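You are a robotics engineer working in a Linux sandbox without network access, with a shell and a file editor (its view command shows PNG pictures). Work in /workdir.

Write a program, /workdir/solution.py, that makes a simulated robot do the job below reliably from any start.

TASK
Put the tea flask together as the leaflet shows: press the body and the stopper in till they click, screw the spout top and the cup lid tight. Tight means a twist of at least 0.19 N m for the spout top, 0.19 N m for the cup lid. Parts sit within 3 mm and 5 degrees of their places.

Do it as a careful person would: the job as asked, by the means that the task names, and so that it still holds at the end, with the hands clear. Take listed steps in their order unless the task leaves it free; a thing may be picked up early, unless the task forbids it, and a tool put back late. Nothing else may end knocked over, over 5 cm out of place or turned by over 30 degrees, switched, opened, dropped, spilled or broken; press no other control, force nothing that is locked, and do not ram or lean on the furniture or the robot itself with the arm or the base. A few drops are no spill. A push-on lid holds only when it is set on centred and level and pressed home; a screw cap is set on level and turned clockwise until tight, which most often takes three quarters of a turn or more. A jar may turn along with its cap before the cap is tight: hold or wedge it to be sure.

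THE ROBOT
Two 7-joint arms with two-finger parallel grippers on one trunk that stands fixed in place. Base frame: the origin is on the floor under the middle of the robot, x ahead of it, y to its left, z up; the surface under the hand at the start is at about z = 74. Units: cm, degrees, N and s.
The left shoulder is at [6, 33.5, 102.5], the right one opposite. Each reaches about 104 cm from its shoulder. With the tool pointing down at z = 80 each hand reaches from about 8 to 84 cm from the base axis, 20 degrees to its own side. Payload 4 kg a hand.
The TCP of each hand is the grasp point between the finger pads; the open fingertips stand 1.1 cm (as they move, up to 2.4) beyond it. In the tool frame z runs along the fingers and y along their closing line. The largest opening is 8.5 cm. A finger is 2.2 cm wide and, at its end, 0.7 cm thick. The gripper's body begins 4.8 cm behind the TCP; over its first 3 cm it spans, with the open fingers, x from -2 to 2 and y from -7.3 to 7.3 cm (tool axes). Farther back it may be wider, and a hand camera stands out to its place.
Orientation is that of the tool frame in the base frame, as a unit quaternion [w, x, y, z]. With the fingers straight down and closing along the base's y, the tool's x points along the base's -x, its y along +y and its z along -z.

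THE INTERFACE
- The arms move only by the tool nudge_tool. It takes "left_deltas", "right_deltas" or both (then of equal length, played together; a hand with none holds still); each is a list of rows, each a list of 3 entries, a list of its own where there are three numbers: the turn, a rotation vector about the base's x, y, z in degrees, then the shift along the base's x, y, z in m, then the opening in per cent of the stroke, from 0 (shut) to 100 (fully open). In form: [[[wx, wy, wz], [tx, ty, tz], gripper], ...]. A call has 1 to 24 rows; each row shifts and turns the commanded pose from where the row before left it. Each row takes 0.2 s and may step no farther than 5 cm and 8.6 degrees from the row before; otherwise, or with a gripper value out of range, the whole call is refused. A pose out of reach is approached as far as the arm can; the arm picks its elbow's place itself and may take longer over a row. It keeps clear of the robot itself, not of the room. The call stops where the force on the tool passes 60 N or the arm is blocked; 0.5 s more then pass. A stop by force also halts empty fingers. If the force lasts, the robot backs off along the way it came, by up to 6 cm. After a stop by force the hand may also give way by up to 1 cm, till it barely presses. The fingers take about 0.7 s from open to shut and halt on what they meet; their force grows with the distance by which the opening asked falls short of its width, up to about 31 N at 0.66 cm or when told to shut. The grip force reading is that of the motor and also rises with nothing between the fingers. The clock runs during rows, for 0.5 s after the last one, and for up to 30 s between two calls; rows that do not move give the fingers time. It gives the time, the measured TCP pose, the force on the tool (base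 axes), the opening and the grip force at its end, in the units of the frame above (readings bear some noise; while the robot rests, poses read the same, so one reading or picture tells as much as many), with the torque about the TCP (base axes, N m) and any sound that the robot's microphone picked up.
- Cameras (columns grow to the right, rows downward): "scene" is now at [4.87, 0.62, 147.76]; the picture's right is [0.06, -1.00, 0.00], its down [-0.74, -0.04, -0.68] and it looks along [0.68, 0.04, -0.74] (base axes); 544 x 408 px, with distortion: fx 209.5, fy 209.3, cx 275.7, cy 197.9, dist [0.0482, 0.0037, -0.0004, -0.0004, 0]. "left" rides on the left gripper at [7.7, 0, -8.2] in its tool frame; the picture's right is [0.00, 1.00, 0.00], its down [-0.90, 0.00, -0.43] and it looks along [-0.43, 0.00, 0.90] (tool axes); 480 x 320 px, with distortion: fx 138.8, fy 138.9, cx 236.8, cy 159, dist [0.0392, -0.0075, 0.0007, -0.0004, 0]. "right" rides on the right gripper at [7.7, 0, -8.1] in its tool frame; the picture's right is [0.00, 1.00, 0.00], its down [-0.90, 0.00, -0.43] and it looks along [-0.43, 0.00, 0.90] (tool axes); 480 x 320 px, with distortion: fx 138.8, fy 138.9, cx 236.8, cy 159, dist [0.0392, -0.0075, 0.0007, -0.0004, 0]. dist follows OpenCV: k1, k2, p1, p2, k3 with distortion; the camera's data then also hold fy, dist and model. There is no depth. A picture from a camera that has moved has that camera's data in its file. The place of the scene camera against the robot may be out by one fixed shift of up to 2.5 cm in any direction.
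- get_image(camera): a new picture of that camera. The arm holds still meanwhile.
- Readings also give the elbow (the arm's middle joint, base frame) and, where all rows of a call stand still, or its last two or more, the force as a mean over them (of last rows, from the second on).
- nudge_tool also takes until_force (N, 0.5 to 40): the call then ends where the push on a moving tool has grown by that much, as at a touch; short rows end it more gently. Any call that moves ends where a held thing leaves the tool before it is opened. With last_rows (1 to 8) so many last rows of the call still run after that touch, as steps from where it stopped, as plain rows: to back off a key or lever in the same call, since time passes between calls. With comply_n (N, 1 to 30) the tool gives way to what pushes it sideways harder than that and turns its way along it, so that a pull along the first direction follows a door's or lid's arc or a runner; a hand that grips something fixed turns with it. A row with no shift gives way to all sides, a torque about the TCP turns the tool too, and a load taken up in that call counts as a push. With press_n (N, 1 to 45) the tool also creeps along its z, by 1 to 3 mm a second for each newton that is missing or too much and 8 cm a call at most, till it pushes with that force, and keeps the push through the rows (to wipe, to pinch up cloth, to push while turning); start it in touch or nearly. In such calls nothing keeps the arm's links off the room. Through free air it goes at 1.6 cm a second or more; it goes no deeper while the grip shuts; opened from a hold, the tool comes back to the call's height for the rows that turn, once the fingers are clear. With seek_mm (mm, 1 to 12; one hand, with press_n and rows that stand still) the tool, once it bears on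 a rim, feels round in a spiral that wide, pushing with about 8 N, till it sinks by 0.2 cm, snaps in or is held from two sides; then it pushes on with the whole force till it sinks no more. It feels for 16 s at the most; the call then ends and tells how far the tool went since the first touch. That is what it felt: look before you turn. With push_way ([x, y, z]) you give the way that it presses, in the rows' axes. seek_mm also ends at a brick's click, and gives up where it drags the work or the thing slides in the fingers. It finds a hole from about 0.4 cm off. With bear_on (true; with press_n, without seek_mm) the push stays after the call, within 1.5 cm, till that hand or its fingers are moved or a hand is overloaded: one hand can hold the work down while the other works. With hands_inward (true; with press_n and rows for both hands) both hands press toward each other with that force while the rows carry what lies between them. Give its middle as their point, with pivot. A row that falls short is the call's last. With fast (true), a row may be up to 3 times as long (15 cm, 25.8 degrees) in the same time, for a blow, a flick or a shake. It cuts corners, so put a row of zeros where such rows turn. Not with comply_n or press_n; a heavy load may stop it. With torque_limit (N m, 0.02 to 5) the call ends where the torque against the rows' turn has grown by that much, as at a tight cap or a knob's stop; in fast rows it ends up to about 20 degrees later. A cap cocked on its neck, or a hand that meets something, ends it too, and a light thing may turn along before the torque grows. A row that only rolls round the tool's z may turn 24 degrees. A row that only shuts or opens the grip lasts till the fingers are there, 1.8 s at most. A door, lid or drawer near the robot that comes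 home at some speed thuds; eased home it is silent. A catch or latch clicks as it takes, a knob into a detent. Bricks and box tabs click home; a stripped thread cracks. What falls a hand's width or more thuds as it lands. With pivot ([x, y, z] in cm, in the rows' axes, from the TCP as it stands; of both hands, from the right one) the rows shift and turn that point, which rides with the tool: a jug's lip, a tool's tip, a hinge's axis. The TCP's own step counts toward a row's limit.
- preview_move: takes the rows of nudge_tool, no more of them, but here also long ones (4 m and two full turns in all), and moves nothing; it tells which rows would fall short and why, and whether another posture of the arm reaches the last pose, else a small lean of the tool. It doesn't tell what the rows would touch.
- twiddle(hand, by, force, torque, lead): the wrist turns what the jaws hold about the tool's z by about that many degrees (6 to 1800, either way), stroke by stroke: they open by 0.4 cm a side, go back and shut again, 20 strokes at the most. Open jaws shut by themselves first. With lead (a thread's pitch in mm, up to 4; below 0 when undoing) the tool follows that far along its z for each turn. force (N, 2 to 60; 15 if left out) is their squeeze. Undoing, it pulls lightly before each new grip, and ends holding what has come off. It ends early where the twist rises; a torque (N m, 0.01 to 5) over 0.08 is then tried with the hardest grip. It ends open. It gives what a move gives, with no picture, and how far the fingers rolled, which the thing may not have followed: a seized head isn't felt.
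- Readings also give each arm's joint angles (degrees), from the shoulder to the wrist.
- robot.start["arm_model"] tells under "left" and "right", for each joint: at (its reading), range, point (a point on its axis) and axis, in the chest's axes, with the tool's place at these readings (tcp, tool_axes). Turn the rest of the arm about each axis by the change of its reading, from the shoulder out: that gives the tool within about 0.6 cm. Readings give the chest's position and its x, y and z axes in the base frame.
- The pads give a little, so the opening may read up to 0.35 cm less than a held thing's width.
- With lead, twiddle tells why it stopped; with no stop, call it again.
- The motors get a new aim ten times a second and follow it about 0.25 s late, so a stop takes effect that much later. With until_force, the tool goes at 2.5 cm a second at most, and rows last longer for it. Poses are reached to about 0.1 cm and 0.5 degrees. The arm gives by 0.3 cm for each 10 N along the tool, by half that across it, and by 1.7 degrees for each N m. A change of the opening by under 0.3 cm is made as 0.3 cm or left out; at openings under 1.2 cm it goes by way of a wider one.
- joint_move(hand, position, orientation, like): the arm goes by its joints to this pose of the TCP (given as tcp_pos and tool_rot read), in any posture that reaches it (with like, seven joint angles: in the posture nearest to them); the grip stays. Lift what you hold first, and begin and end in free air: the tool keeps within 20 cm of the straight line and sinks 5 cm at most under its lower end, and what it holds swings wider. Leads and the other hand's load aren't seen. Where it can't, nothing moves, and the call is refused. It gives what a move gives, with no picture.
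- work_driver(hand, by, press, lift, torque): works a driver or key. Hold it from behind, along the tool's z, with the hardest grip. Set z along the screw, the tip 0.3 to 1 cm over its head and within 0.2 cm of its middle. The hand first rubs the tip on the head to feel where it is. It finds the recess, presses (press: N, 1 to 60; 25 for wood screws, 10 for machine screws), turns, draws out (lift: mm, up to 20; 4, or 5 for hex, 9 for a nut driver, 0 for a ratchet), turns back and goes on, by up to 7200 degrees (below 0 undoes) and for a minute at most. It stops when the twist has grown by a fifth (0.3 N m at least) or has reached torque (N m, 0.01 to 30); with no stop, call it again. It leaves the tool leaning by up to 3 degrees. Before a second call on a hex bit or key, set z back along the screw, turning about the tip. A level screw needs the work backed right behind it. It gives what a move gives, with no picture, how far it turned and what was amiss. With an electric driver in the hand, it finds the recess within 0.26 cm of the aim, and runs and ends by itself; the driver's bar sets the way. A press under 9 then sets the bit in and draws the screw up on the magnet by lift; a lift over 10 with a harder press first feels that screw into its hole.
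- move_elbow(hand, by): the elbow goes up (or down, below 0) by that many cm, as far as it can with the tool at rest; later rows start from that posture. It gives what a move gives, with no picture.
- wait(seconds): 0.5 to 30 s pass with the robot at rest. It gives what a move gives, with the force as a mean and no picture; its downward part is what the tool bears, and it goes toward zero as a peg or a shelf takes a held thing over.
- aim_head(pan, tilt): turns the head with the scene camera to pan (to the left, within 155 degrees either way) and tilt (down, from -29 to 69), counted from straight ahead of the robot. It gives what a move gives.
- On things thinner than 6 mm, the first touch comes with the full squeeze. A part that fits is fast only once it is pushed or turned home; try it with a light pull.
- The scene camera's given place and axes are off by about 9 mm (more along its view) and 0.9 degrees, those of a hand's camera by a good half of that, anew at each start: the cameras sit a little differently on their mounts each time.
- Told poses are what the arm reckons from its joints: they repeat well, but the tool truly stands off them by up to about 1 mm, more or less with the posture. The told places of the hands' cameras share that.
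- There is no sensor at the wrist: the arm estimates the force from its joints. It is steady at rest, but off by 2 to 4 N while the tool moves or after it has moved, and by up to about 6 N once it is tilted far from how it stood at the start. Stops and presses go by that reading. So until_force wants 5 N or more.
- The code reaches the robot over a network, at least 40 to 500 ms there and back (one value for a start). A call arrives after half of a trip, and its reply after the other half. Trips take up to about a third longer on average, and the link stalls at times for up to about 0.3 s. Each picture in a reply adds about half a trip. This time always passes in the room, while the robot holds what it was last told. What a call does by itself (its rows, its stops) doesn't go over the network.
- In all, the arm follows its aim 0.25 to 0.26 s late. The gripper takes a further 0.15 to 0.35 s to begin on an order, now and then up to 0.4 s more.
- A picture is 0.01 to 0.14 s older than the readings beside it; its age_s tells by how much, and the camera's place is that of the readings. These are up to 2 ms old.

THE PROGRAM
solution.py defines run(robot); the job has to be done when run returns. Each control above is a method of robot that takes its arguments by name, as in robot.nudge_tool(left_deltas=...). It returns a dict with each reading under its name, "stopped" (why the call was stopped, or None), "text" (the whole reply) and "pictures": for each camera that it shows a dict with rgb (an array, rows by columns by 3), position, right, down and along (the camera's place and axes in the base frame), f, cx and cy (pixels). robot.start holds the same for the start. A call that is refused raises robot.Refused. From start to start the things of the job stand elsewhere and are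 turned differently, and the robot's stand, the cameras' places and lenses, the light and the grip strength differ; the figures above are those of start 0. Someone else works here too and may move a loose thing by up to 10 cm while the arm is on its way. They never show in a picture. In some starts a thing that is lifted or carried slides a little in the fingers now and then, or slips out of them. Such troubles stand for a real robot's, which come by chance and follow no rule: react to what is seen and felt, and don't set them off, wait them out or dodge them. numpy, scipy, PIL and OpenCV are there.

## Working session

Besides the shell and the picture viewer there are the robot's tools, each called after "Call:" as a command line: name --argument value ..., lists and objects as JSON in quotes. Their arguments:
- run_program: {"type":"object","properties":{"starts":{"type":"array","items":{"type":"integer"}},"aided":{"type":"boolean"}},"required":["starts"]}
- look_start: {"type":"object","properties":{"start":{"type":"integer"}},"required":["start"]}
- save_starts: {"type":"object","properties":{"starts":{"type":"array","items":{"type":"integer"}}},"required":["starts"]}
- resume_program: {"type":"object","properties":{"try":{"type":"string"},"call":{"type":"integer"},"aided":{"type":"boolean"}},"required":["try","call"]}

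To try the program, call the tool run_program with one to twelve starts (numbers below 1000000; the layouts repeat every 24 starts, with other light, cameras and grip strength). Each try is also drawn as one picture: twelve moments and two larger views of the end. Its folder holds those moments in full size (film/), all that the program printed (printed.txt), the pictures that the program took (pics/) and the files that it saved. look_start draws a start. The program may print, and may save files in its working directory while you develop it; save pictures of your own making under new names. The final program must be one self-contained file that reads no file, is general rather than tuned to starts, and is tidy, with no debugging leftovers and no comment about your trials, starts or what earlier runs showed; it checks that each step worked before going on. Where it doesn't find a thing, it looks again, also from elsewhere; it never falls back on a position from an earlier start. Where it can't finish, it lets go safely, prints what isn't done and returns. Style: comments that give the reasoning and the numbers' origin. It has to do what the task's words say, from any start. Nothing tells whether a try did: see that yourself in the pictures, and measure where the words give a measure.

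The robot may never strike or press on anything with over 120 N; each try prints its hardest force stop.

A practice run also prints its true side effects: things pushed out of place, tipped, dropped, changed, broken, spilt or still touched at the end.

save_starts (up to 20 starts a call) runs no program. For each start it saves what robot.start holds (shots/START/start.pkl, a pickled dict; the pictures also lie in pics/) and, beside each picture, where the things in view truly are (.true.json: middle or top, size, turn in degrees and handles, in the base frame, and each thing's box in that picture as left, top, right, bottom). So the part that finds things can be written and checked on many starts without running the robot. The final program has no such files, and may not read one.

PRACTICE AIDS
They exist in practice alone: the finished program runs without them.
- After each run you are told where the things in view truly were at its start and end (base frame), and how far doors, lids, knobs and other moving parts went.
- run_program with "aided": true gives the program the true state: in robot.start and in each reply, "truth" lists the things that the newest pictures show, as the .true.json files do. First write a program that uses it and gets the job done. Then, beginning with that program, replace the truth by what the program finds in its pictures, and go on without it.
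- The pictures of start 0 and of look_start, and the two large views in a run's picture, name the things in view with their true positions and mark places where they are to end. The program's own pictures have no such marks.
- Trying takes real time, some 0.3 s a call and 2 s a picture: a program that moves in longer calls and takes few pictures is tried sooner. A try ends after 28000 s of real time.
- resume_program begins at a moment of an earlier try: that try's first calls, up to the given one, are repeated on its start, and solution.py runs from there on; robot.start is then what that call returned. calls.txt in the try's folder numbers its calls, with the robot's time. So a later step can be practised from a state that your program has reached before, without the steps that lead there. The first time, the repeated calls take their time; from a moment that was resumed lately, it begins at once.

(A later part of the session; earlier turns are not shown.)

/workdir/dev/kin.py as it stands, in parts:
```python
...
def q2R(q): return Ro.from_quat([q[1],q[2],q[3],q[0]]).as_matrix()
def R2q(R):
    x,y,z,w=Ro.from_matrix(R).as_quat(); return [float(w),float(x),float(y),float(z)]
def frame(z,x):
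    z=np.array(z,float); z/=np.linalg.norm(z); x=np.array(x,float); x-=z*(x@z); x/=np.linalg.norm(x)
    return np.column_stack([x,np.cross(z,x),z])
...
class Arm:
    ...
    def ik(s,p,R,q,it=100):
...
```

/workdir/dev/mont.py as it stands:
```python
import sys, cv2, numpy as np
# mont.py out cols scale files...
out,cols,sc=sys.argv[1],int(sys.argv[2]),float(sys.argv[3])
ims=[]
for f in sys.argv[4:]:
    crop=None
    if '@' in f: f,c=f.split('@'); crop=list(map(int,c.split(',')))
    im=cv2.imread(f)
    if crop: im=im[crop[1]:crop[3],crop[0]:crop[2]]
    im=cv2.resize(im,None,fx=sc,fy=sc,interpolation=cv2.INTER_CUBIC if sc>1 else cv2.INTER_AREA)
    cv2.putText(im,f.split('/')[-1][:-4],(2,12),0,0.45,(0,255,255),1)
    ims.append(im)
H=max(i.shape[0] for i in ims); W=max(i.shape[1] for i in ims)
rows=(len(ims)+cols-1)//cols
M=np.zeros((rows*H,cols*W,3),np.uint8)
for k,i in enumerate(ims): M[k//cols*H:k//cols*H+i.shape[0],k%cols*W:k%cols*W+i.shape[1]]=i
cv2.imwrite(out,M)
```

```bash
cd /workdir; head -24 runs/007_start5/printed.txt | cut -c1-330; grep -A1 -E "^grip|==" runs/007_start5/printed.txt | grep -E "^grip|==" | cut -c1-130; python3 dev/mont.py tmp/a.png 4 0.85 $(ls runs/007_start5/pics/*left.png | tail -14)
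```

```text
ik [ 7. 18.  5. 84. -2. 78. -2.] 4.469656851750601e-14
 7.9 None [50.04, -29.97, 105.0] F [1.0, 0.7, -1.1] T [-0.09, 0.23, 0.12] w 8.53 0.0 []
ik [18. 30. -4. 66.  2. 84. 24.] 2.4515837944292076e-14
 14.7 None [55.01, 15.04, 105.0] F [-0.5, -0.4, 0.2] T [-0.01, -0.05, -0.03] w 8.53 0.2 []
 18.3 stopped in row 9 (left hand): the arm was blocked (upper arm on something outside); the commanded pose is now the measured one [59.21, 9.12, 101.67] F [-1.8, -0.3, 1.9] T [0.32, 0.29, 0.39] w 8.53 0.0 ["left joints allow a turn about the tool's z of: [310.0, -360.0]", 'the left upper arm leant on something, up to 55 N', 'h
 20.1 stopped in row 2 (left hand): the arm was blocked (upper arm on something outside); the commanded pose is now the measured one [59.11, 7.54, 101.54] F [-0.5, -0.6, 2.7] T [0.25, 0.38, 0.25] w 8.53 0.1 ["left joints allow a turn about the tool's z of: [220.0, -310.0]", 'the left upper arm leant on something, up to 27 N', 'h
== flask boot
 21.9 stopped in row 2 (left hand): the arm was blocked (upper arm on something outside); the commanded pose is now the measured one [58.84, 6.04, 101.69] F [0.9, -0.3, 3.2] T [0.39, 0.5, 0.21] w 8.53 0.0 ["left joints allow a turn about the tool's z of: [220.0, -340.0]", 'the left upper arm leant on something, up to 38 N', 'har
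 25.0 None [60.66, -5.0, 92.18] F [-0.2, 0.5, -2.3] T [0.0, -0.07, 0.13] w 8.24 0.0 ["right joints allow a turn about the tool's z of: [190.0, -200.0]", 'hardest press of base, trunk or arm so far: 36 N', 'stops so far: 3']
 27.4 None [60.57, -4.79, 82.91] F [0.6, 1.4, -1.6] T [-0.11, 0.21, 0.06] w 8.24 0.0 ["right joints allow a turn about the tool's z of: [190.0, -210.0]", 'hardest press of base, trunk or arm so far: 36 N', 'stops so far: 3']
 28.8 None [60.65, -4.87, 76.19] F [-0.5, 0.9, -1.7] T [-0.1, -0.03, 0.03] w 8.24 0.1 ["right joints allow a turn about the tool's z of: [200.0, -210.0]", 'hardest press of base, trunk or arm so far: 36 N', 'stops so far: 3']
grip 31.0 None [60.65, -4.92, 76.24] F [0.3, 1.2, -1.1] T [-0.23, 0.01, 0.04] w 6.12 43.5 ["right joints allow a turn about the tool's z of: [200.0, -210.0]", 'hardest press of base, trunk or arm so far: 36 N', 'stops so far: 3']
 32.8 None [60.57, -4.97, 92.02] F [-0.7, 0.6, -2.6] T [-0.2, -0.11, 0.06] w 6.12 43.8 ["right joints allow a turn about the tool's z of: [190.0, -200.0]", 'hardest press of base, trunk or arm so far: 36 N', 'stops so far: 3']
 35.4 None [62.03, -11.92, 107.97] F [-0.4, 0.6, -1.2] T [-0.06, 0.04, 0.17] w 6.12 43.3 ["right joints allow a turn about the tool's z of: [120.0, -260.0]", 'hardest press of base, trunk or arm so far: 36 N', 'stops so far: 3']
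 36.4 stopped in row 2 (left hand): the arm was blocked (upper arm on something outside); the commanded pose is now the measured one [58.72, 5.27, 101.63] F [1.0, 4.6, -0.5] T [-0.19, 0.12, -0.11] w 8.53 0.0 ["left joints allow a turn about the tool's z of: [210.0, -340.0]", 'the left upper arm leant on something, up to 88 N', '
 38.0 None [62.16, -2.4, 107.7] F [0.8, 0.2, -1.8] T [0.05, 0.05, 0.13] w 6.12 43.1 ['right hand out of reach, approached as far as the arm can: row 3 (row 3: joint 4, 6 at its end (1 is at the shoulder); short by 1.4 cm and 0.0 degrees)', "right joints allow a turn about the tool's z of: [90.0, -250.0]", 'the left upper arm lea
 40.0 None [62.16, -2.34, 107.78] F [0.2, 0.3, -2.6] T [0.05, 0.09, -0.01] w 6.12 43.6 ['right hand out of reach, approached as far as the arm can: row 1 (row 1: joint 4, 6 at its end (1 is at the shoulder); short by 3.3 cm and 0.0 degrees)', "right joints allow a turn about the tool's z of: [90.0, -250.0]", 'the left upper arm 
 42.9 None [61.92, -12.02, 107.97] F [-0.4, -0.2, -1.7] T [0.02, 0.01, 0.01] w 6.12 43.3 ["right joints allow a turn about the tool's z of: [190.0, -180.0]", 'the left upper arm leant on something, up to 33 N', 'hardest press of base, trunk or arm so far: 74 N', 'stops so far: 4']
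 43.9 stopped in row 2 (left hand): the arm was blocked (upper arm on something outside); the commanded pose is now the measured one [58.32, 4.79, 102.25] F [-0.1, -0.2, 2.3] T [0.34, 0.22, 0.29] w 8.53 0.1 ["left joints allow a turn about the tool's z of: [210.0, -340.0]", 'the left upper arm leant on something, up to 65 N', 'h
 45.7 None [60.6, -4.86, 92.04] F [0.1, -0.6, -2.0] T [0.16, 0.12, -0.08] w 6.12 43.6 ["right joints allow a turn about the tool's z of: [190.0, -200.0]", 'the left upper arm leant on something, up to 44 N', 'hardest press of base, trunk or arm so far: 74 N', 'stops so far: 5']
 47.4 None [60.64, -4.91, 76.26] F [1.1, 0.6, 0.6] T [-0.12, 0.0, 0.14] w 6.12 43.2 ["right joints allow a turn about the tool's z of: [200.0, -210.0]", 'the left upper arm leant on something, up to 43 N', 'hardest press of base, trunk or arm so far: 74 N', 'stops so far: 5']
grip 49.6 None [60.61, -4.91, 76.16] F [0.0, -0.3, 0.4] T [0.09, -0.09, 0.19] w 8.21 0.0 ["right joints allow a turn about the tool's z of: [200.0, -210.0]", 'the left upper arm leant on something, up to 41 N', 'hardest press of base, trunk or arm so far: 74 N', 'stops so far: 5']
 51.2 None [60.6, -4.95, 89.99] F [0.3, 1.2, -1.4] T [-0.27, 0.14, 0.12] w 8.21 0.0 ["right joints allow a turn about the tool's z of: [190.0, -210.0]", 'the left upper arm leant on something, up to 43 N', 'hardest press of base, trunk or arm so far: 74 N', 'stops so far: 5']
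== cork sleeve
== flask boot
grip 31.0 None [60.65, -4.92, 76.24] F [0.3, 1.2, -1.1] T [-0.23, 0.01, 0.04] w 6.12 43.5 ["right joints allow a turn about the to
grip 49.6 None [60.61, -4.91, 76.16] F [0.0, -0.3, 0.4] T [0.09, -0.09, 0.19] w 8.21 0.0 ["right joints allow a turn about the too
== cork sleeve
grip 59.0 None [51.41, -2.75, 88.56] F [2.0, -2.8, 25.9] T [1.43, -0.27, -0.18] w 0.0 32.9 ["right joints allow a turn about the t
grip 78.6 None [51.62, -4.02, 82.29] F [-0.3, -0.8, -2.3] T [0.24, -0.06, 0.06] w 7.95 0.1 ["right joints allow a turn about the t
== tea basket
grip 89.3 None [70.1, -11.31, 79.25] F [0.3, 1.3, -1.4] T [-0.08, 0.04, 0.06] w 4.15 43.0 ["right joints allow a turn about the to
grip 107.3 None [70.02, -11.31, 79.36] F [0.3, 0.5, -2.6] T [-0.11, 0.18, 0.12] w 6.21 0.0 ["right joints allow a turn about the t
== strainer lid
grip 117.7 None [54.61, -14.94, 76.54] F [0.6, 0.4, -0.1] T [-0.14, -0.02, 0.19] w 3.6 44.0 ["right joints allow a turn about the 
grip 136.3 None [54.63, -14.92, 76.46] F [-0.7, 0.6, -1.8] T [-0.18, -0.04, 0.21] w 5.6 0.1 ["right joints allow a turn about the 
== spout top
grip 146.1 None [51.96, -23.34, 77.76] F [-0.1, 0.5, -1.9] T [-0.06, -0.1, 0.07] w 5.48 43.3 ["right joints allow a turn about the
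grip 165.4 None [51.96, -23.3, 77.81] F [0.0, 0.9, -1.5] T [-0.09, 0.1, 0.08] w 7.57 0.1 ["right joints allow a turn about the too
== stopper
grip 176.3 None [65.99, 2.99, 77.11] F [0.8, 0.9, -2.4] T [-0.14, 0.08, 0.06] w 2.41 44.5 ["right joints allow a turn about the to
grip 196.8 None [65.95, 2.98, 78.42] F [0.1, 1.0, -0.9] T [0.02, 0.06, 0.08] w 4.41 0.1 ["right joints allow a turn about the tool
== cup lid
grip 207.2 None [64.67, -24.65, 77.7] F [0.4, 1.0, -0.7] T [-0.11, 0.13, 0.07] w 5.48 43.4 ["right joints allow a turn about the t
grip 225.7 None [64.79, -24.56, 78.13] F [-0.8, 1.3, -1.3] T [-0.27, -0.09, 0.12] w 7.57 0.0 ["right joints allow a turn about the
```

View /workdir/tmp/a.png

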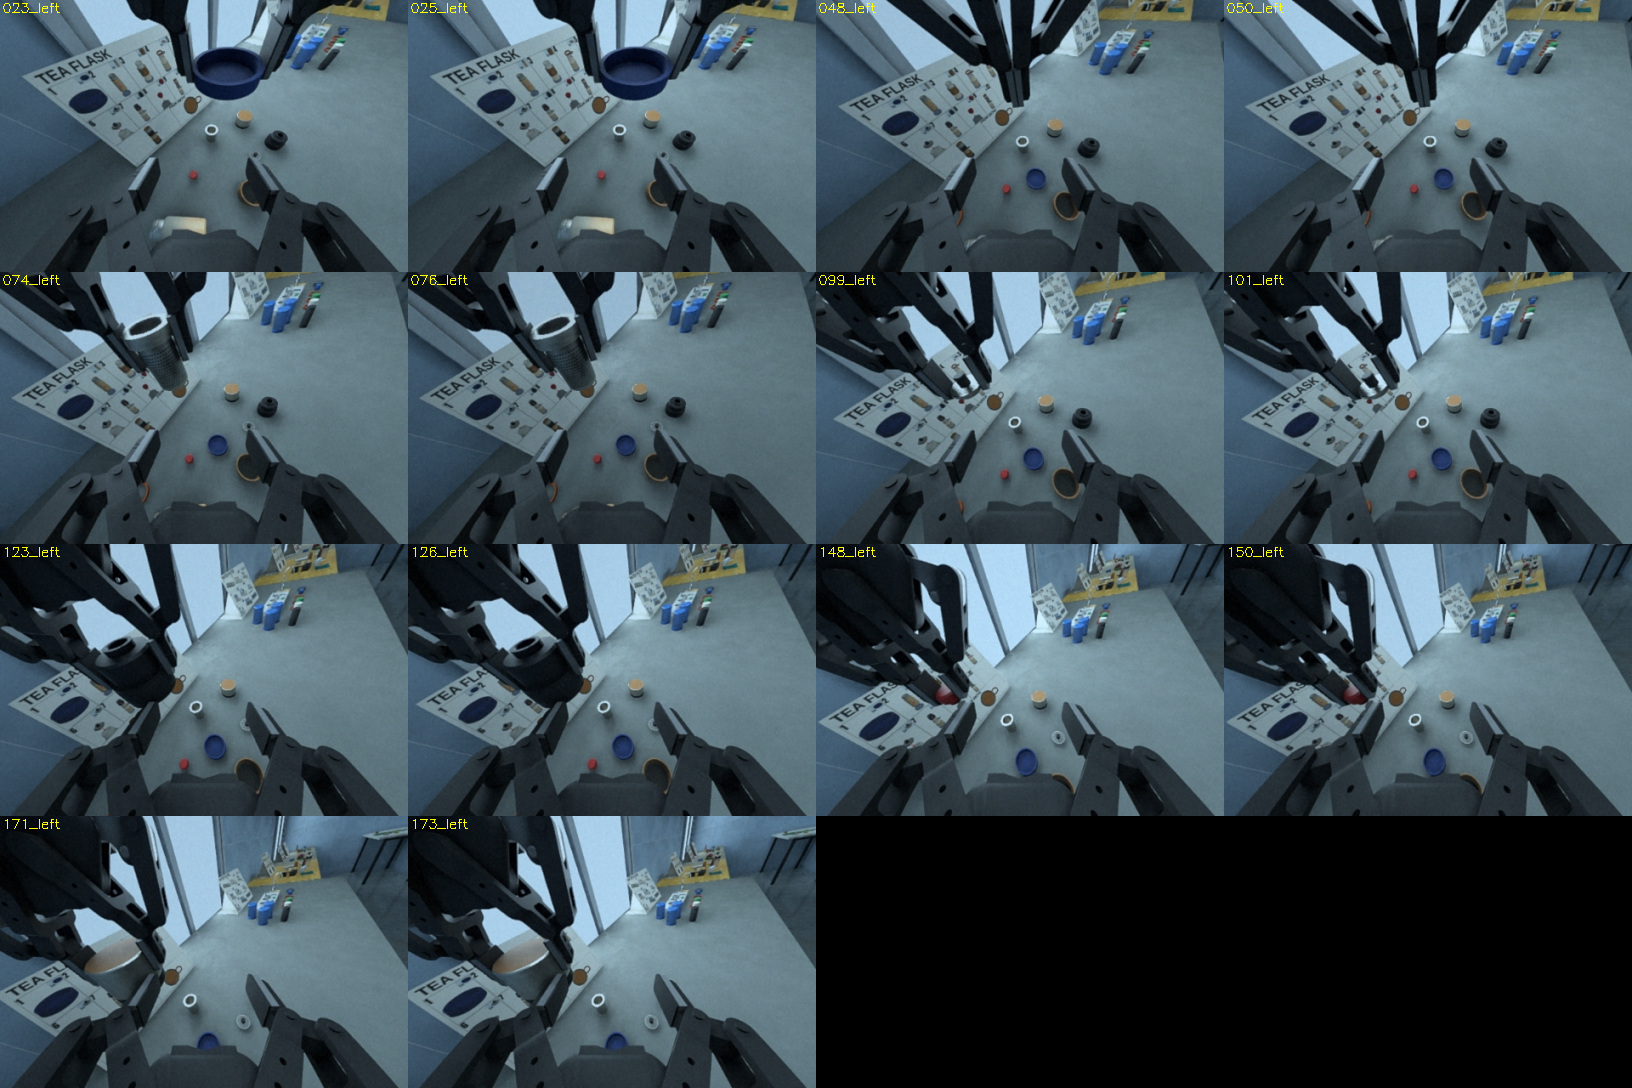

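View /workdir/runs/007_start5/film.png

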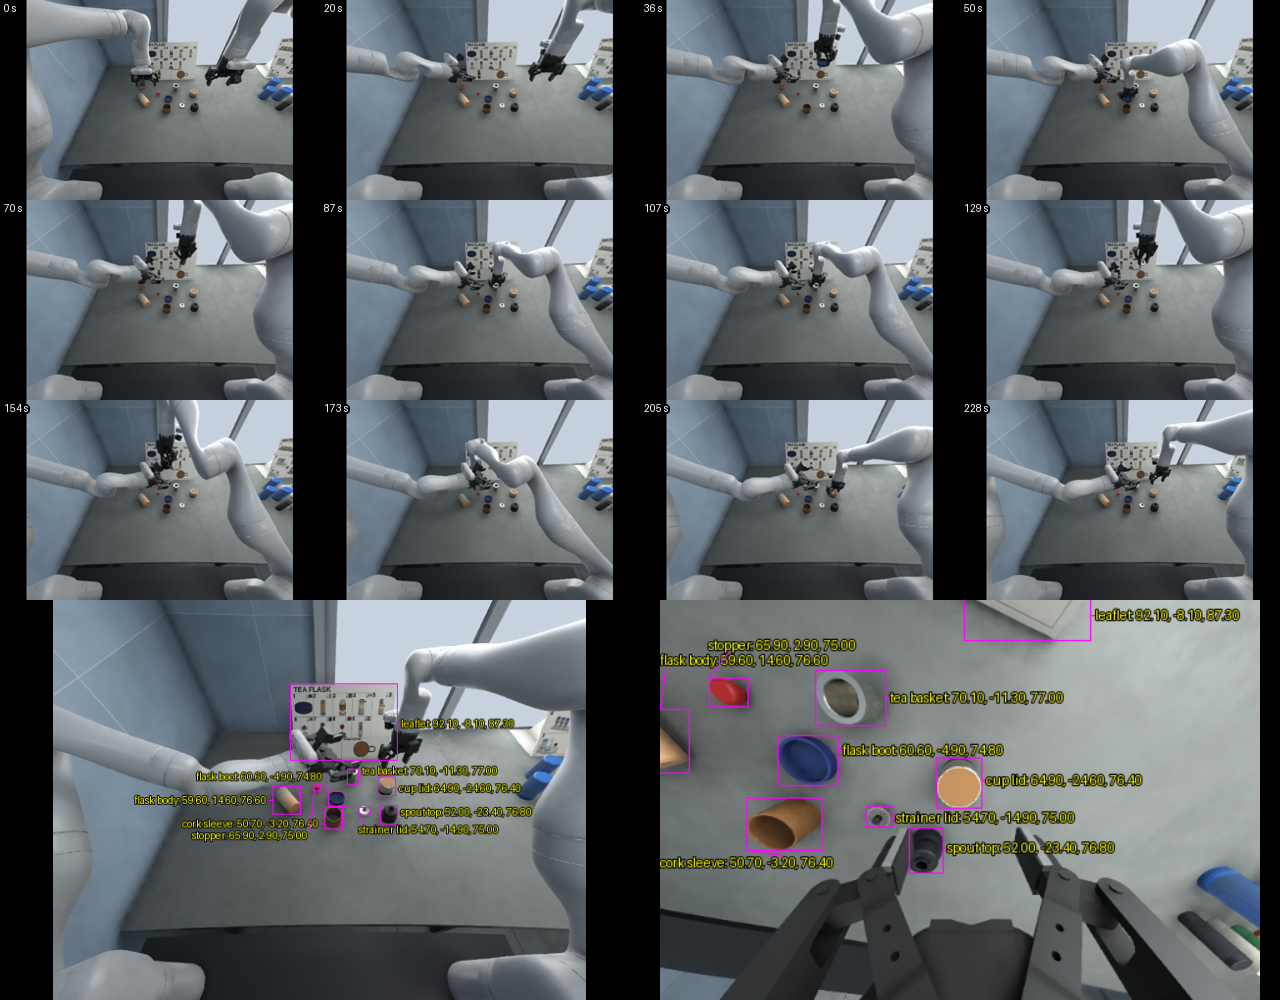

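```bash
cd /workdir; grep -oh '{"name": "leaflet[^}]*}' shots/*/pics/000_scene.true.json; cat > dev/cam.py <<'E'
import numpy as np, cv2, json
def loadpic(f):
    d=json.load(open(f[:-4]+'.json')); d={k:(np.array(v) if isinstance(v,list) else v) for k,v in d.items()}
    d['rgb']=cv2.imread(f)[:,:,::-1].copy(); return d
def project(c,P):
    D=np.asarray(P,float)-c['position']; z=D@c['along']; x=D@c['right']/z; y=D@c['down']/z
    k1,k2,p1,p2,k3=c['dist']; r2=x*x+y*y; g=1+k1*r2+k2*r2*r2
    u=c['f']*(x*g+2*p1*x*y+p2*(r2+2*x*x))+c['cx']; v=c['fy']*(y*g+p1*(r2+2*y*y)+2*p2*x*y)+c['cy']
    bad=(z<0.5)|(r2>5.5)
    return np.stack([np.where(bad,-1e3,u),np.where(bad,-1e3,v)],-1)
def ortho(c,z,x0,x1,y0,y1,s):
    X,Y=np.meshgrid(np.arange(x1,x0,-s),np.arange(y1,y0,-s),indexing='ij')
    uv=project(c,np.stack([X,Y,np.full_like(X,z)],-1)).astype(np.float32)
    return cv2.remap(c['rgb'],uv[...,0],uv[...,1],cv2.INTER_CUBIC)
E
python3 - <<'E'
import sys; sys.path.insert(0,'/workdir/dev')
from cam import *
ims=[]
for s in range(24):
    c=loadpic(f'/workdir/shots/{s}/pics/000_scene.png')
    im=ortho(c,74,0,120,-100,100,0.5)[:,:,::-1].copy()
    for y in (80,70,60,0,-60): cv2.line(im,(int((100-y)*2),0),(int((100-y)*2),240),(0,255,255) if y in(60,-60) else (0,0,255),1)
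    for x in (20,40): cv2.line(im,(0,int((120-x)*2)),(400,int((120-x)*2)),(0,255,0),1)
    cv2.putText(im,str(s),(200,15),0,0.5,(0,0,255),2)
    ims.append(im)
cv2.imwrite('/workdir/tmp/a.png',np.vstack([np.hstack(ims[i*4:i*4+4]) for i in range(6)]))
E
```

```text
{"name": "leaflet", "centre": [90.3, -4.4, 87.3], "size": [42.0, 19.3, 26.5], "yaw": -90.0, "tilt": 0, "foot_top_z": [74.0, 100.5], "box": [243, 59, 371, 152]}
{"name": "leaflet", "centre": [89.5, 5.5, 87.3], "size": [42.0, 19.3, 26.5], "yaw": -91.0, "tilt": 0, "foot_top_z": [74.0, 100.5], "box": [234, 54, 341, 141]}
{"name": "leaflet", "centre": [90.6, 16.7, 87.3], "size": [42.0, 19.3, 26.5], "yaw": -92.0, "tilt": 0, "foot_top_z": [74.0, 100.5], "box": [187, 43, 305, 140]}
{"name": "leaflet", "centre": [92.1, -8.1, 87.3], "size": [42.0, 19.3, 26.5], "yaw": -90.0, "tilt": 0, "foot_top_z": [74.0, 100.5], "box": [248, 85, 351, 164]}
```

View /workdir/tmp/a.png

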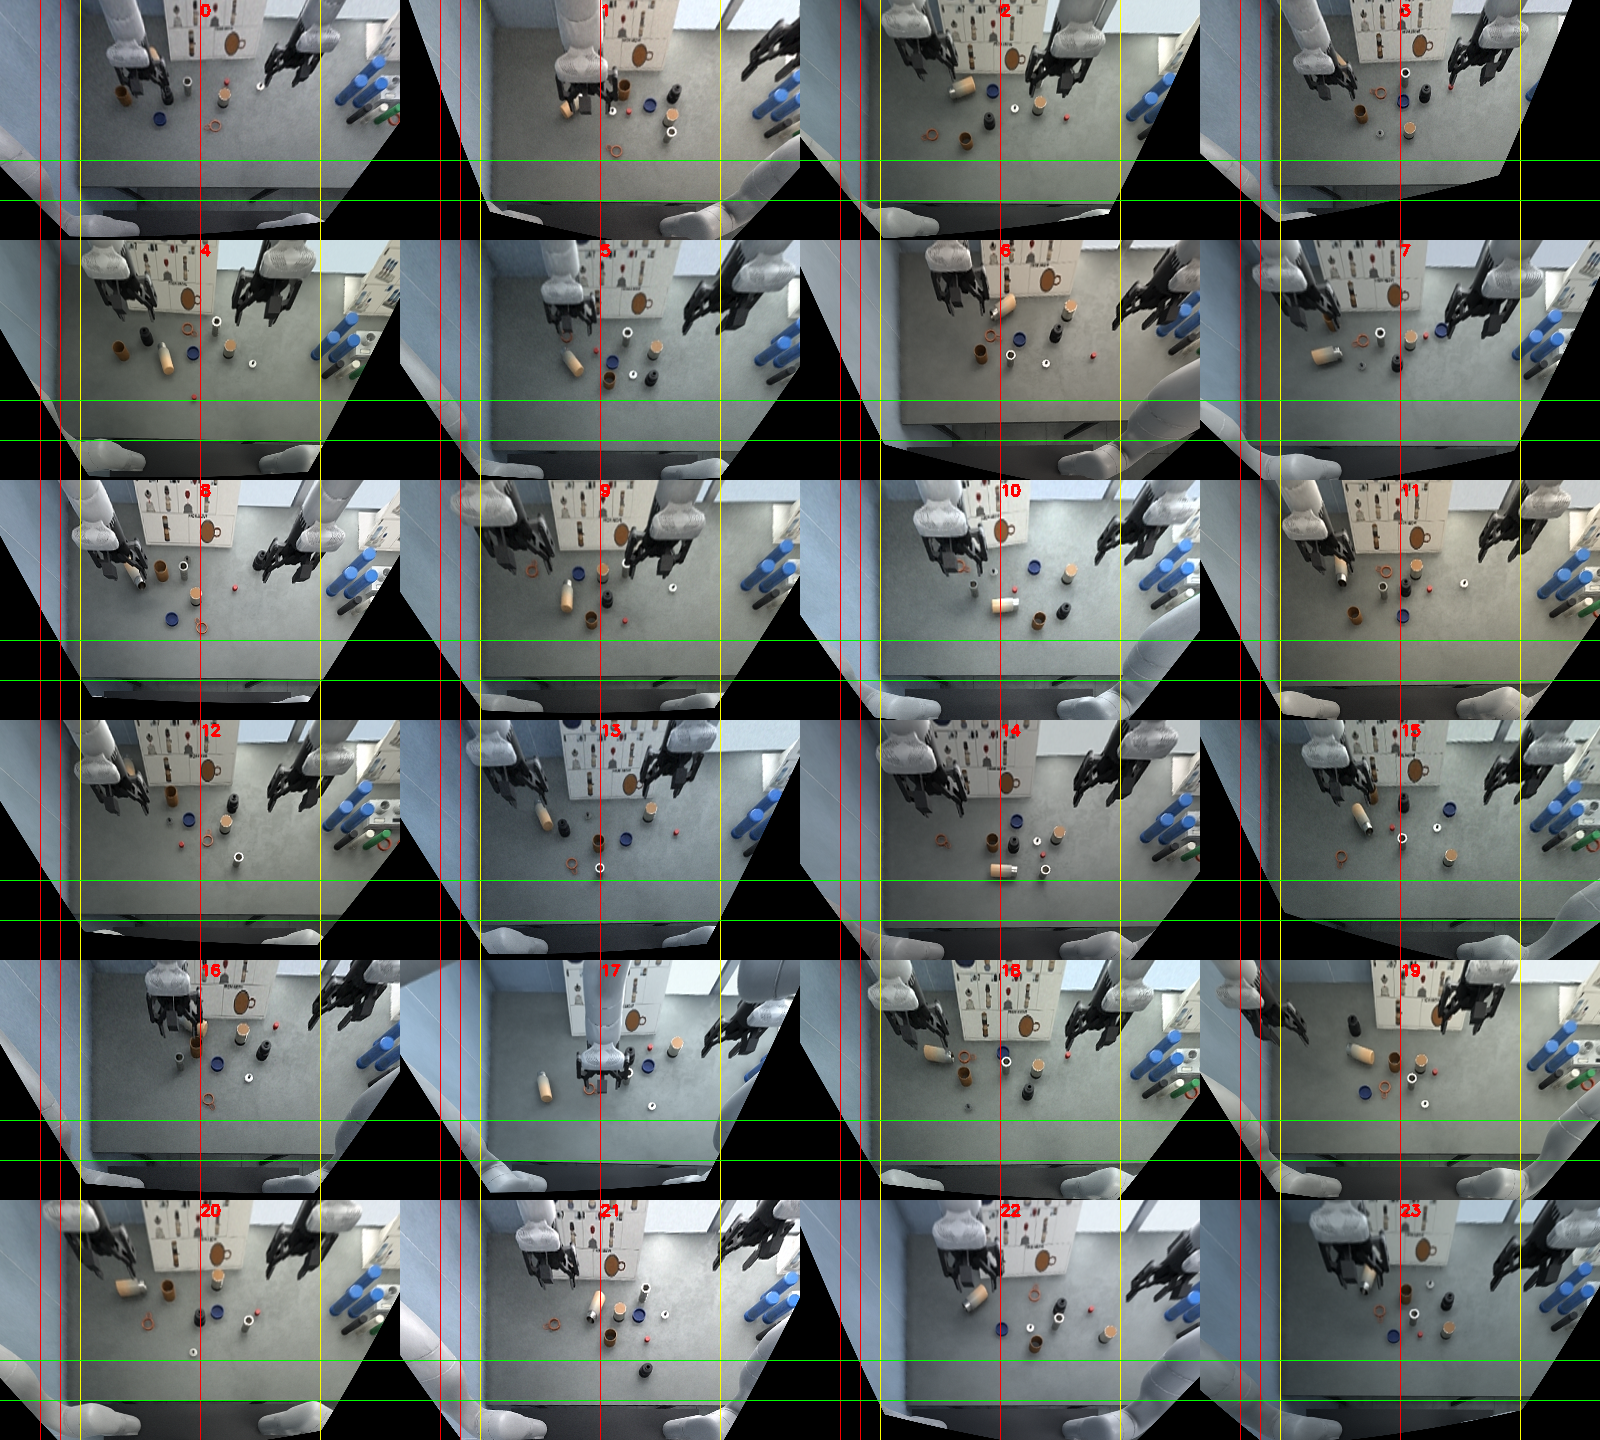

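```bash
cd /workdir; cat > dev/exp_base.py <<'E'
class X:
    def __init__(s,robot):
        s.robot=robot; s.r=robot.start
        s.arms={h:Arm(robot.start,h) for h in ('left','right')} if 'arm_model' in robot.start else None
        s.g={h:(100 if s.r[h+'_grip_width']>8 else 0) for h in ('left','right')}
        s.cmd={h:s.pose(h) for h in ('left','right')}
    def short(s,hand,tag=''):
        r=s.r; p,R=s.pose(hand); e=Ro.from_matrix(R@s.cmd[hand][1].T).as_rotvec(degrees=True)
        print(tag,hand[0],r['t'],r['stopped'] or '',r[hand+'_tcp_pos'],'err',(p-s.cmd[hand][0]).round(2),e.round(1),'F',r[hand+'_force'],'T',r[hand+'_ft_torque'],'w',r[hand+'_grip_width'],r[hand+'_finger_force'],'el',np.round(r[hand+'_elbow']),'q',np.round(r[hand+'_joint angles']),[l for l in r['text'].split('\n') if not l.startswith(('t:','left_','right_','chest','head','left joints allow','right joints allow','hardest','stops so'))] or '')
    def pose(s,hand): return np.array(s.r[hand+'_tcp_pos']),q2R(s.r[hand+'_tool_rot'])
    def go(s,hand,p,R=None,g=None,step=4,tag='',**kw):
        if g is not None: s.g[hand]=g
        p0,R0=s.cmd[hand]
        if R is None: R=R0
        w=Ro.from_matrix(R@R0.T).as_rotvec(degrees=True); d=np.array(p)-p0
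        n=int(max(1,np.ceil(np.linalg.norm(w)/8),np.ceil(np.linalg.norm(d)/step)))
        rows=[[list(w/n),list(d/n/100),s.g[hand]]]*n
        s.cmd[hand]=(np.array(p,float),R)
        for i in range(0,n,24):
            s.r=s.robot.nudge_tool(**{hand+'_deltas':rows[i:i+24]},**kw)
            if s.r['stopped']: break
        s.short(hand,tag)
        if s.r['stopped'] or 'out of reach' in s.r['text']: s.cmd[hand]=s.pose(hand)
    def grip(s,hand,g):
        s.g[hand]=g
        s.r=s.robot.nudge_tool(**{hand+'_deltas':[[[0,0,0],[0,0,0],g]]*2}); s.short(hand,'grip')
    def jm(s,hand,p,R,q0=[20,40,0,70,0,60,0]):
        q,e=s.arms[hand].ik(np.array(p,float),R,q0)
        print('ik',q.round(),e)
        s.r=s.robot.joint_move(hand=hand,position=list(map(float,p)),orientation=R2q(R),like=list(q))
        s.cmd[hand]=(np.array(p,float),R)
        s.short(hand)
    def pic(s,cam):
        r=s.robot.get_image(camera=cam); return r
def down(yaw,tilt=0):
    c,sn=np.cos(np.radians(yaw)),np.sin(np.radians(yaw)); t=np.radians(tilt)
    return frame([c*np.sin(t),sn*np.sin(t),-np.cos(t)],[c*np.cos(t),sn*np.cos(t),np.sin(t)])
def uv(yaw): return np.array([np.cos(np.radians(yaw)),np.sin(np.radians(yaw)),0])
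E
cat dev/kin.py dev/exp_base.py > solution.py; cat >> solution.py <<'E'
def run(robot):
    x=X(robot)
    T={t['name']:t for t in robot.start['truth']}
    x.jm('right',[48,-25,105],down(60))
    x.jm('left',[50,25,105],down(0))
    u=uv(70); P=np.array([50,2,97.])
    RV=down(70,110)
    x.go('right',P-10*u,down(70,60))
    x.go('right',P-10*u,RV)
    cam=P+RV@[7.7,0,-8.2]
    first=7 if abs(T['flask body']['yaw']+83)<2 else 4
    L={7:(('cork sleeve',79.3),('tea basket',81),('strainer lid',77.3),('carry ring',76.4),('cup lid',79.3)),4:(('flask boot',76.4),('spout top',80.5),('stopper',77.4),('flask body',76.6))}[first]
    for n,zg in L:
        c=np.array(T[n]['centre']); print('==',n)
        w=T[n]['size'][1]; yaw=-20
        if n=='carry ring': yaw=T[n]['yaw']; c=c-1.55*uv(yaw); yaw-=180
        if n=='flask body': yaw=T[n]['yaw']
        x.go('left',[c[0],c[1],92],down(yaw),g=min(100,(w+2)/8.5*100))
        x.pic('left')
        x.go('left',[c[0],c[1],83],down(yaw)); x.pic('left')
        x.go('left',[c[0],c[1],zg],down(yaw))
        x.grip('left',0); x.pic('left')
        x.go('left',[c[0],c[1],92],down(yaw))
        y2=70 if n not in('flask body','carry ring') else -20
        x.go('left',cam+22*u+[0,0,4],down(y2))
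        x.go('right',P,RV)
        d=(9.5 if n!='flask body' else 13)+(4 if n=='carry ring' else 0)
        for dz in (0.8+(zg-74)/2,6+(zg-74)/2):
            x.go('left',cam+d*u+[0,0,dz],down(y2)); x.pic('right')
        x.pic('left')
        x.go('left',cam+22*u+[0,0,4],down(y2))
        x.go('right',P-10*u,RV)
        x.go('left',[c[0],c[1],92],down(yaw))
        x.go('left',[c[0],c[1],zg+0.05],down(yaw))
        x.grip('left',min(100,(w+2)/8.5*100))
        x.go('left',[c[0],c[1],90],down(yaw))
E
```

```text
(no output)
```

Call:
run_program --starts '[7,4]' --aided true

```text
start 7: the program ran to its end; ended at 155 s after 109 calls; force stops 0; side effects: none; picture: runs/008_start7/film.png
truly, at the start (base frame, cm): flask boot middle [72.6, -19.4, 74.8], turned 106.0 degrees; cork sleeve middle [75.3, 31.8, 76.4], turned 22.0 degrees; carry ring middle [67.3, 19.3, 74.4], turned 112.0 degrees; tea basket middle [66.5, 9.1, 77.0], turned -74.0 degrees; strainer lid middle [55.8, 18.4, 75.0], turned 69.0 degrees; flask body middle [59.4, 33.7, 76.6], turned -83.0 degrees; spout top middle [55.9, 1.6, 76.8], turned -166.0 degrees; stopper middle [69.6, -11.9, 75.0], turned 131.0 degrees; cup lid middle [66.1, -4.5, 76.4], turned 133.0 degrees
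truly, at the end (base frame, cm): flask boot middle [72.6, -19.4, 74.8], turned 106.0 degrees; cork sleeve middle [75.3, 31.8, 76.4], turned 17.0 degrees; carry ring middle [69.1, 19.7, 74.4], turned 112.0 degrees; tea basket middle [66.4, 9.0, 77.0], turned -76.0 degrees; strainer lid middle [55.8, 18.2, 75.0], turned 68.0 degrees; flask body middle [59.4, 33.7, 76.6], turned -83.0 degrees; spout top middle [55.9, 1.6, 76.8], turned -166.0 degrees; stopper middle [69.6, -11.9, 75.0], turned 131.0 degrees; cup lid middle [66.1, -4.7, 76.4], turned 132.0 degrees; leaflet middle [91.6, 11.3, 87.3], turned -89.0 degrees
.91, 12.84, 105.36] err [-0.08 -0.12 -0.07] [-0.1 -0.1 -0.4] F [-1.8, -0.9, -1.2] T [0.34, -0.39, 0.07] w 5.49 39.7 el [ 24.  23. 139.] q [ 31.  29.  14.  66.  -7.  85. -87.] 
 r 139.5 stopped in row 1 (right hand): the arm was blocked (upper arm on something outside); the commanded pose is now the measured one [47.14, -6.46, 98.6] err [-2.86 -8.46  1.6 ] [-6.5 -4.4  0.1] F [-2.5, 3.1, 2.6] T [-0.48, 0.21, -0.34] w 8.51 0.1 el [ 27. -63.  81.] q [-53. 122. -89. 125.  49.   4.  74.] ['the right upper arm leant on something, up to 67 N', 'stopped in row 1 (right hand): the arm was blocked (upper arm on something outside); the commanded pose is now the measured one']
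 l 140.9  [49.68, 1.04, 104.77] err [-0.03 -0.17 -0.11] [-0.1 -0.2 -0.4] F [-1.6, -1.7, 0.5] T [0.29, -0.24, -0.11] w 5.49 39.7 el [ 23.  18. 138.] q [  43.   32.   13.   62.   -7.   86. -101.] 
 l 141.9  [49.62, 1.09, 110.01] err [-0.09 -0.12 -0.07] [-0.  -0.2 -0.4] F [-1.2, 0.2, -1.2] T [0.08, -0.24, -0.04] w 5.49 40.0 el [ 23.  18. 138.] q [  42.   32.   13.   52.   -7.   96. -101.] 
 l 143.5  [53.89, 12.83, 105.38] err [-0.1  -0.13 -0.05] [-0.3 -0.2 -0.3] F [-1.3, -0.6, -0.9] T [0.37, -0.22, -0.2] w 5.49 39.6 el [ 24.  23. 139.] q [ 30.  29.  14.  66.  -7.  85. -87.] 
 r 147.3 stopped in row 1 (right hand): the arm was blocked (upper arm on something outside); the commanded pose is now the measured one [46.81, -6.92, 97.56] err [0.23 0.48 0.56] [-3.5 -2.   0.3] F [-2.5, 1.0, 2.9] T [-0.36, 0.17, -0.24] w 8.51 0.1 el [ 26. -63.  81.] q [-55. 122. -84. 125. -25.   5. 148.] ['the right upper arm leant on something, up to 30 N', 'stopped in row 1 (right hand): the arm was blocked (upper arm on something outside); the commanded pose is now the measured one']
 l 150.5  [65.94, -4.54, 91.97] err [-0.16 -0.04 -0.03] [-0.4 -0.1 -0.3] F [-1.5, -0.7, 0.1] T [0.19, -0.11, -0.14] w 5.49 39.7 el [ 40.  12. 115.] q [ 32.  73.  -2.   2.   2. 105. -12.] 
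 l 151.9  [66.04, -4.63, 79.52] err [-0.06 -0.13  0.17] [-0.3  0.1 -0.4] F [-1.4, -0.5, 3.0] T [0.24, -0.27, 0.08] w 5.49 39.7 el [ 40.  13. 116.] q [ 31.  71.  -2.  29.   2.  80. -12.] 
grip l 153.5  [65.99, -4.63, 79.25] err [-0.11 -0.13 -0.1 ] [-0.2  0.2 -0.4] F [-1.8, -0.6, -0.3] T [0.26, -0.43, -0.05] w 7.56 0.0 el [ 40.  13. 116.] q [ 31.  72.  -2.  29.   2.  80. -12.] 
 l 154.6  [66.03, -4.62, 89.9] err [-0.07 -0.12 -0.1 ] [-0.2  0.  -0.3] F [-0.8, -1.7, -1.4] T [0.37, -0.08, 0.11] w 7.56 0.1 el [ 40.  13. 116.] q [ 32.  71.  -2.  11.   2.  98. -12.]

start 4: the program ran to its end; ended at 130 s after 88 calls; force stops 0; side effects: none; picture: runs/008_start4/film.png
truly, at the start (base frame, cm): flask boot middle [60.5, 5.6, 74.8], turned 75.0 degrees; cork sleeve middle [59.3, 40.4, 76.4], turned -79.0 degrees; carry ring middle [72.1, 7.4, 74.4], turned -123.0 degrees; tea basket middle [71.3, -5.2, 77.0], turned -70.0 degrees; strainer lid middle [56.1, -24.1, 75.0], turned -63.0 degrees; flask body middle [56.2, 18.9, 76.6], turned 14.0 degrees; spout top middle [66.8, 28.4, 76.8], turned 82.0 degrees; stopper middle [38.6, 4.7, 75.0], turned -123.0 degrees; cup lid middle [61.5, -12.1, 76.4], turned 24.0 degrees; leaflet middle [90.6, 16.7, 87.3], turned -92.0 degrees
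truly, at the end (base frame, cm): flask boot middle [60.5, 5.5, 74.8], turned 75.0 degrees; cork sleeve middle [59.3, 40.4, 76.4], turned -79.0 degrees; carry ring middle [72.1, 7.4, 74.4], turned -123.0 degrees; tea basket middle [71.3, -5.2, 77.0], turned -70.0 degrees; strainer lid middle [56.1, -24.1, 75.0], turned -63.0 degrees; flask body middle [56.1, 19.2, 76.6], turned 103.0 degrees; spout top middle [66.8, 28.3, 76.8], turned 82.0 degrees; stopper middle [42.8, 10.0, 75.0], turned -112.0 degrees; cup lid middle [61.5, -12.1, 76.4], turned 24.0 degrees; leaflet middle [90.6, 16.7, 87.3], turned -92.0 degrees
; the commanded pose is now the measured one [48.71, -5.05, 97.29] err [-1.29 -7.05  0.29] [-4.  -3.  -0.6] F [0.5, 0.9, -0.4] T [-0.06, -0.22, -0.26] w 8.5 0.1 el [ 28. -62.  81.] q [-51. 122. -85. 122. -47.   5. 171.] ['the right upper arm leant on something, up to 76 N', 'stopped in row 1 (right hand): the arm was blocked (upper arm on something outside); the commanded pose is now the measured one']
 l 119.5  [51.03, 4.36, 103.37] err [ 0.12 -0.14 -0.16] [ 0.5 -0.1 -0.8] F [1.3, -0.4, -3.2] T [0.11, 0.19, 0.02] w 5.15 35.5 el [ 26.  22. 138.] q [ 29.  32.  -6.  65.   4.  83. -14.] ['the right upper arm leant on something, up to 12 N']
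 l 120.8  [50.98, 4.4, 108.68] err [ 0.07 -0.1  -0.05] [ 0.3 -0.1 -0.8] F [0.9, -0.9, -3.5] T [0.16, 0.09, 0.0] w 5.15 35.4 el [ 25.  23. 138.] q [ 30.  32.  -6.  56.   3.  92. -14.] ['the right upper arm leant on something, up to 11 N']
 l 122.4  [54.06, 12.9, 105.41] err [ 0.07 -0.06 -0.02] [ 0.2 -0.  -0.8] F [0.8, -1.1, -3.4] T [0.19, 0.06, -0.01] w 5.15 35.2 el [ 26.  26. 139.] q [20. 30. -5. 65.  3. 85. -4.] ['the right upper arm leant on something, up to 15 N']
 r 123.3 stopped in row 1 (right hand): the arm was blocked; the commanded pose is now the measured one [48.17, -5.47, 97.23] err [1.59 1.93 0.23] [-3.5 -2.3 -0.2] F [0.5, -1.1, 0.1] T [-0.12, -0.16, -0.02] w 8.5 0.0 el [ 28. -62.  81.] q [-52. 122. -84. 123. -47.   5. 170.] ['the right upper arm leant on something, up to 31 N', 'stopped in row 1 (right hand): the arm was blocked; the commanded pose is now the measured one']
 l 125.6  [56.25, 18.8, 91.9] err [ 0.05 -0.1  -0.1 ] [ 0.3  0.2 -0.8] F [0.5, -0.4, -2.5] T [0.02, 0.04, -0.06] w 5.15 35.8 el [ 29.  26. 137.] q [ 18.  35.   3.  81.  -2.  64. -28.] ['the right upper arm leant on something, up to 7 N']
 l 127.0  [56.25, 18.78, 76.47] err [ 0.05 -0.12 -0.18] [ 0.3  0.2 -0.8] F [2.0, -1.0, -2.6] T [0.1, 0.18, 0.1] w 5.15 35.6 el [ 36.  24. 131.] q [ 17.  48.   3.  90.  -2.  43. -27.] ['the right upper arm leant on something, up to 8 N']
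grip l 128.4  [56.21, 18.8, 76.48] err [ 0.01 -0.1  -0.17] [ 0.3  0.2 -0.8] F [1.5, -0.9, -2.9] T [0.18, 0.13, 0.04] w 7.29 0.0 el [ 36.  24. 131.] q [ 17.  48.   3.  90.  -2.  43. -27.] ['the right upper arm leant on something, up to 6 N']
 l 129.8  [56.21, 18.79, 89.99] err [ 0.01 -0.11 -0.01] [ 0.3  0.  -0.8] F [1.4, 0.1, -1.8] T [0.02, 0.18, 0.03] w 7.29 0.0 el [ 30.  26. 136.] q [ 18.  36.   3.  83.  -2.  61. -28.] ['the right upper arm leant on something, up to 7 N']
```

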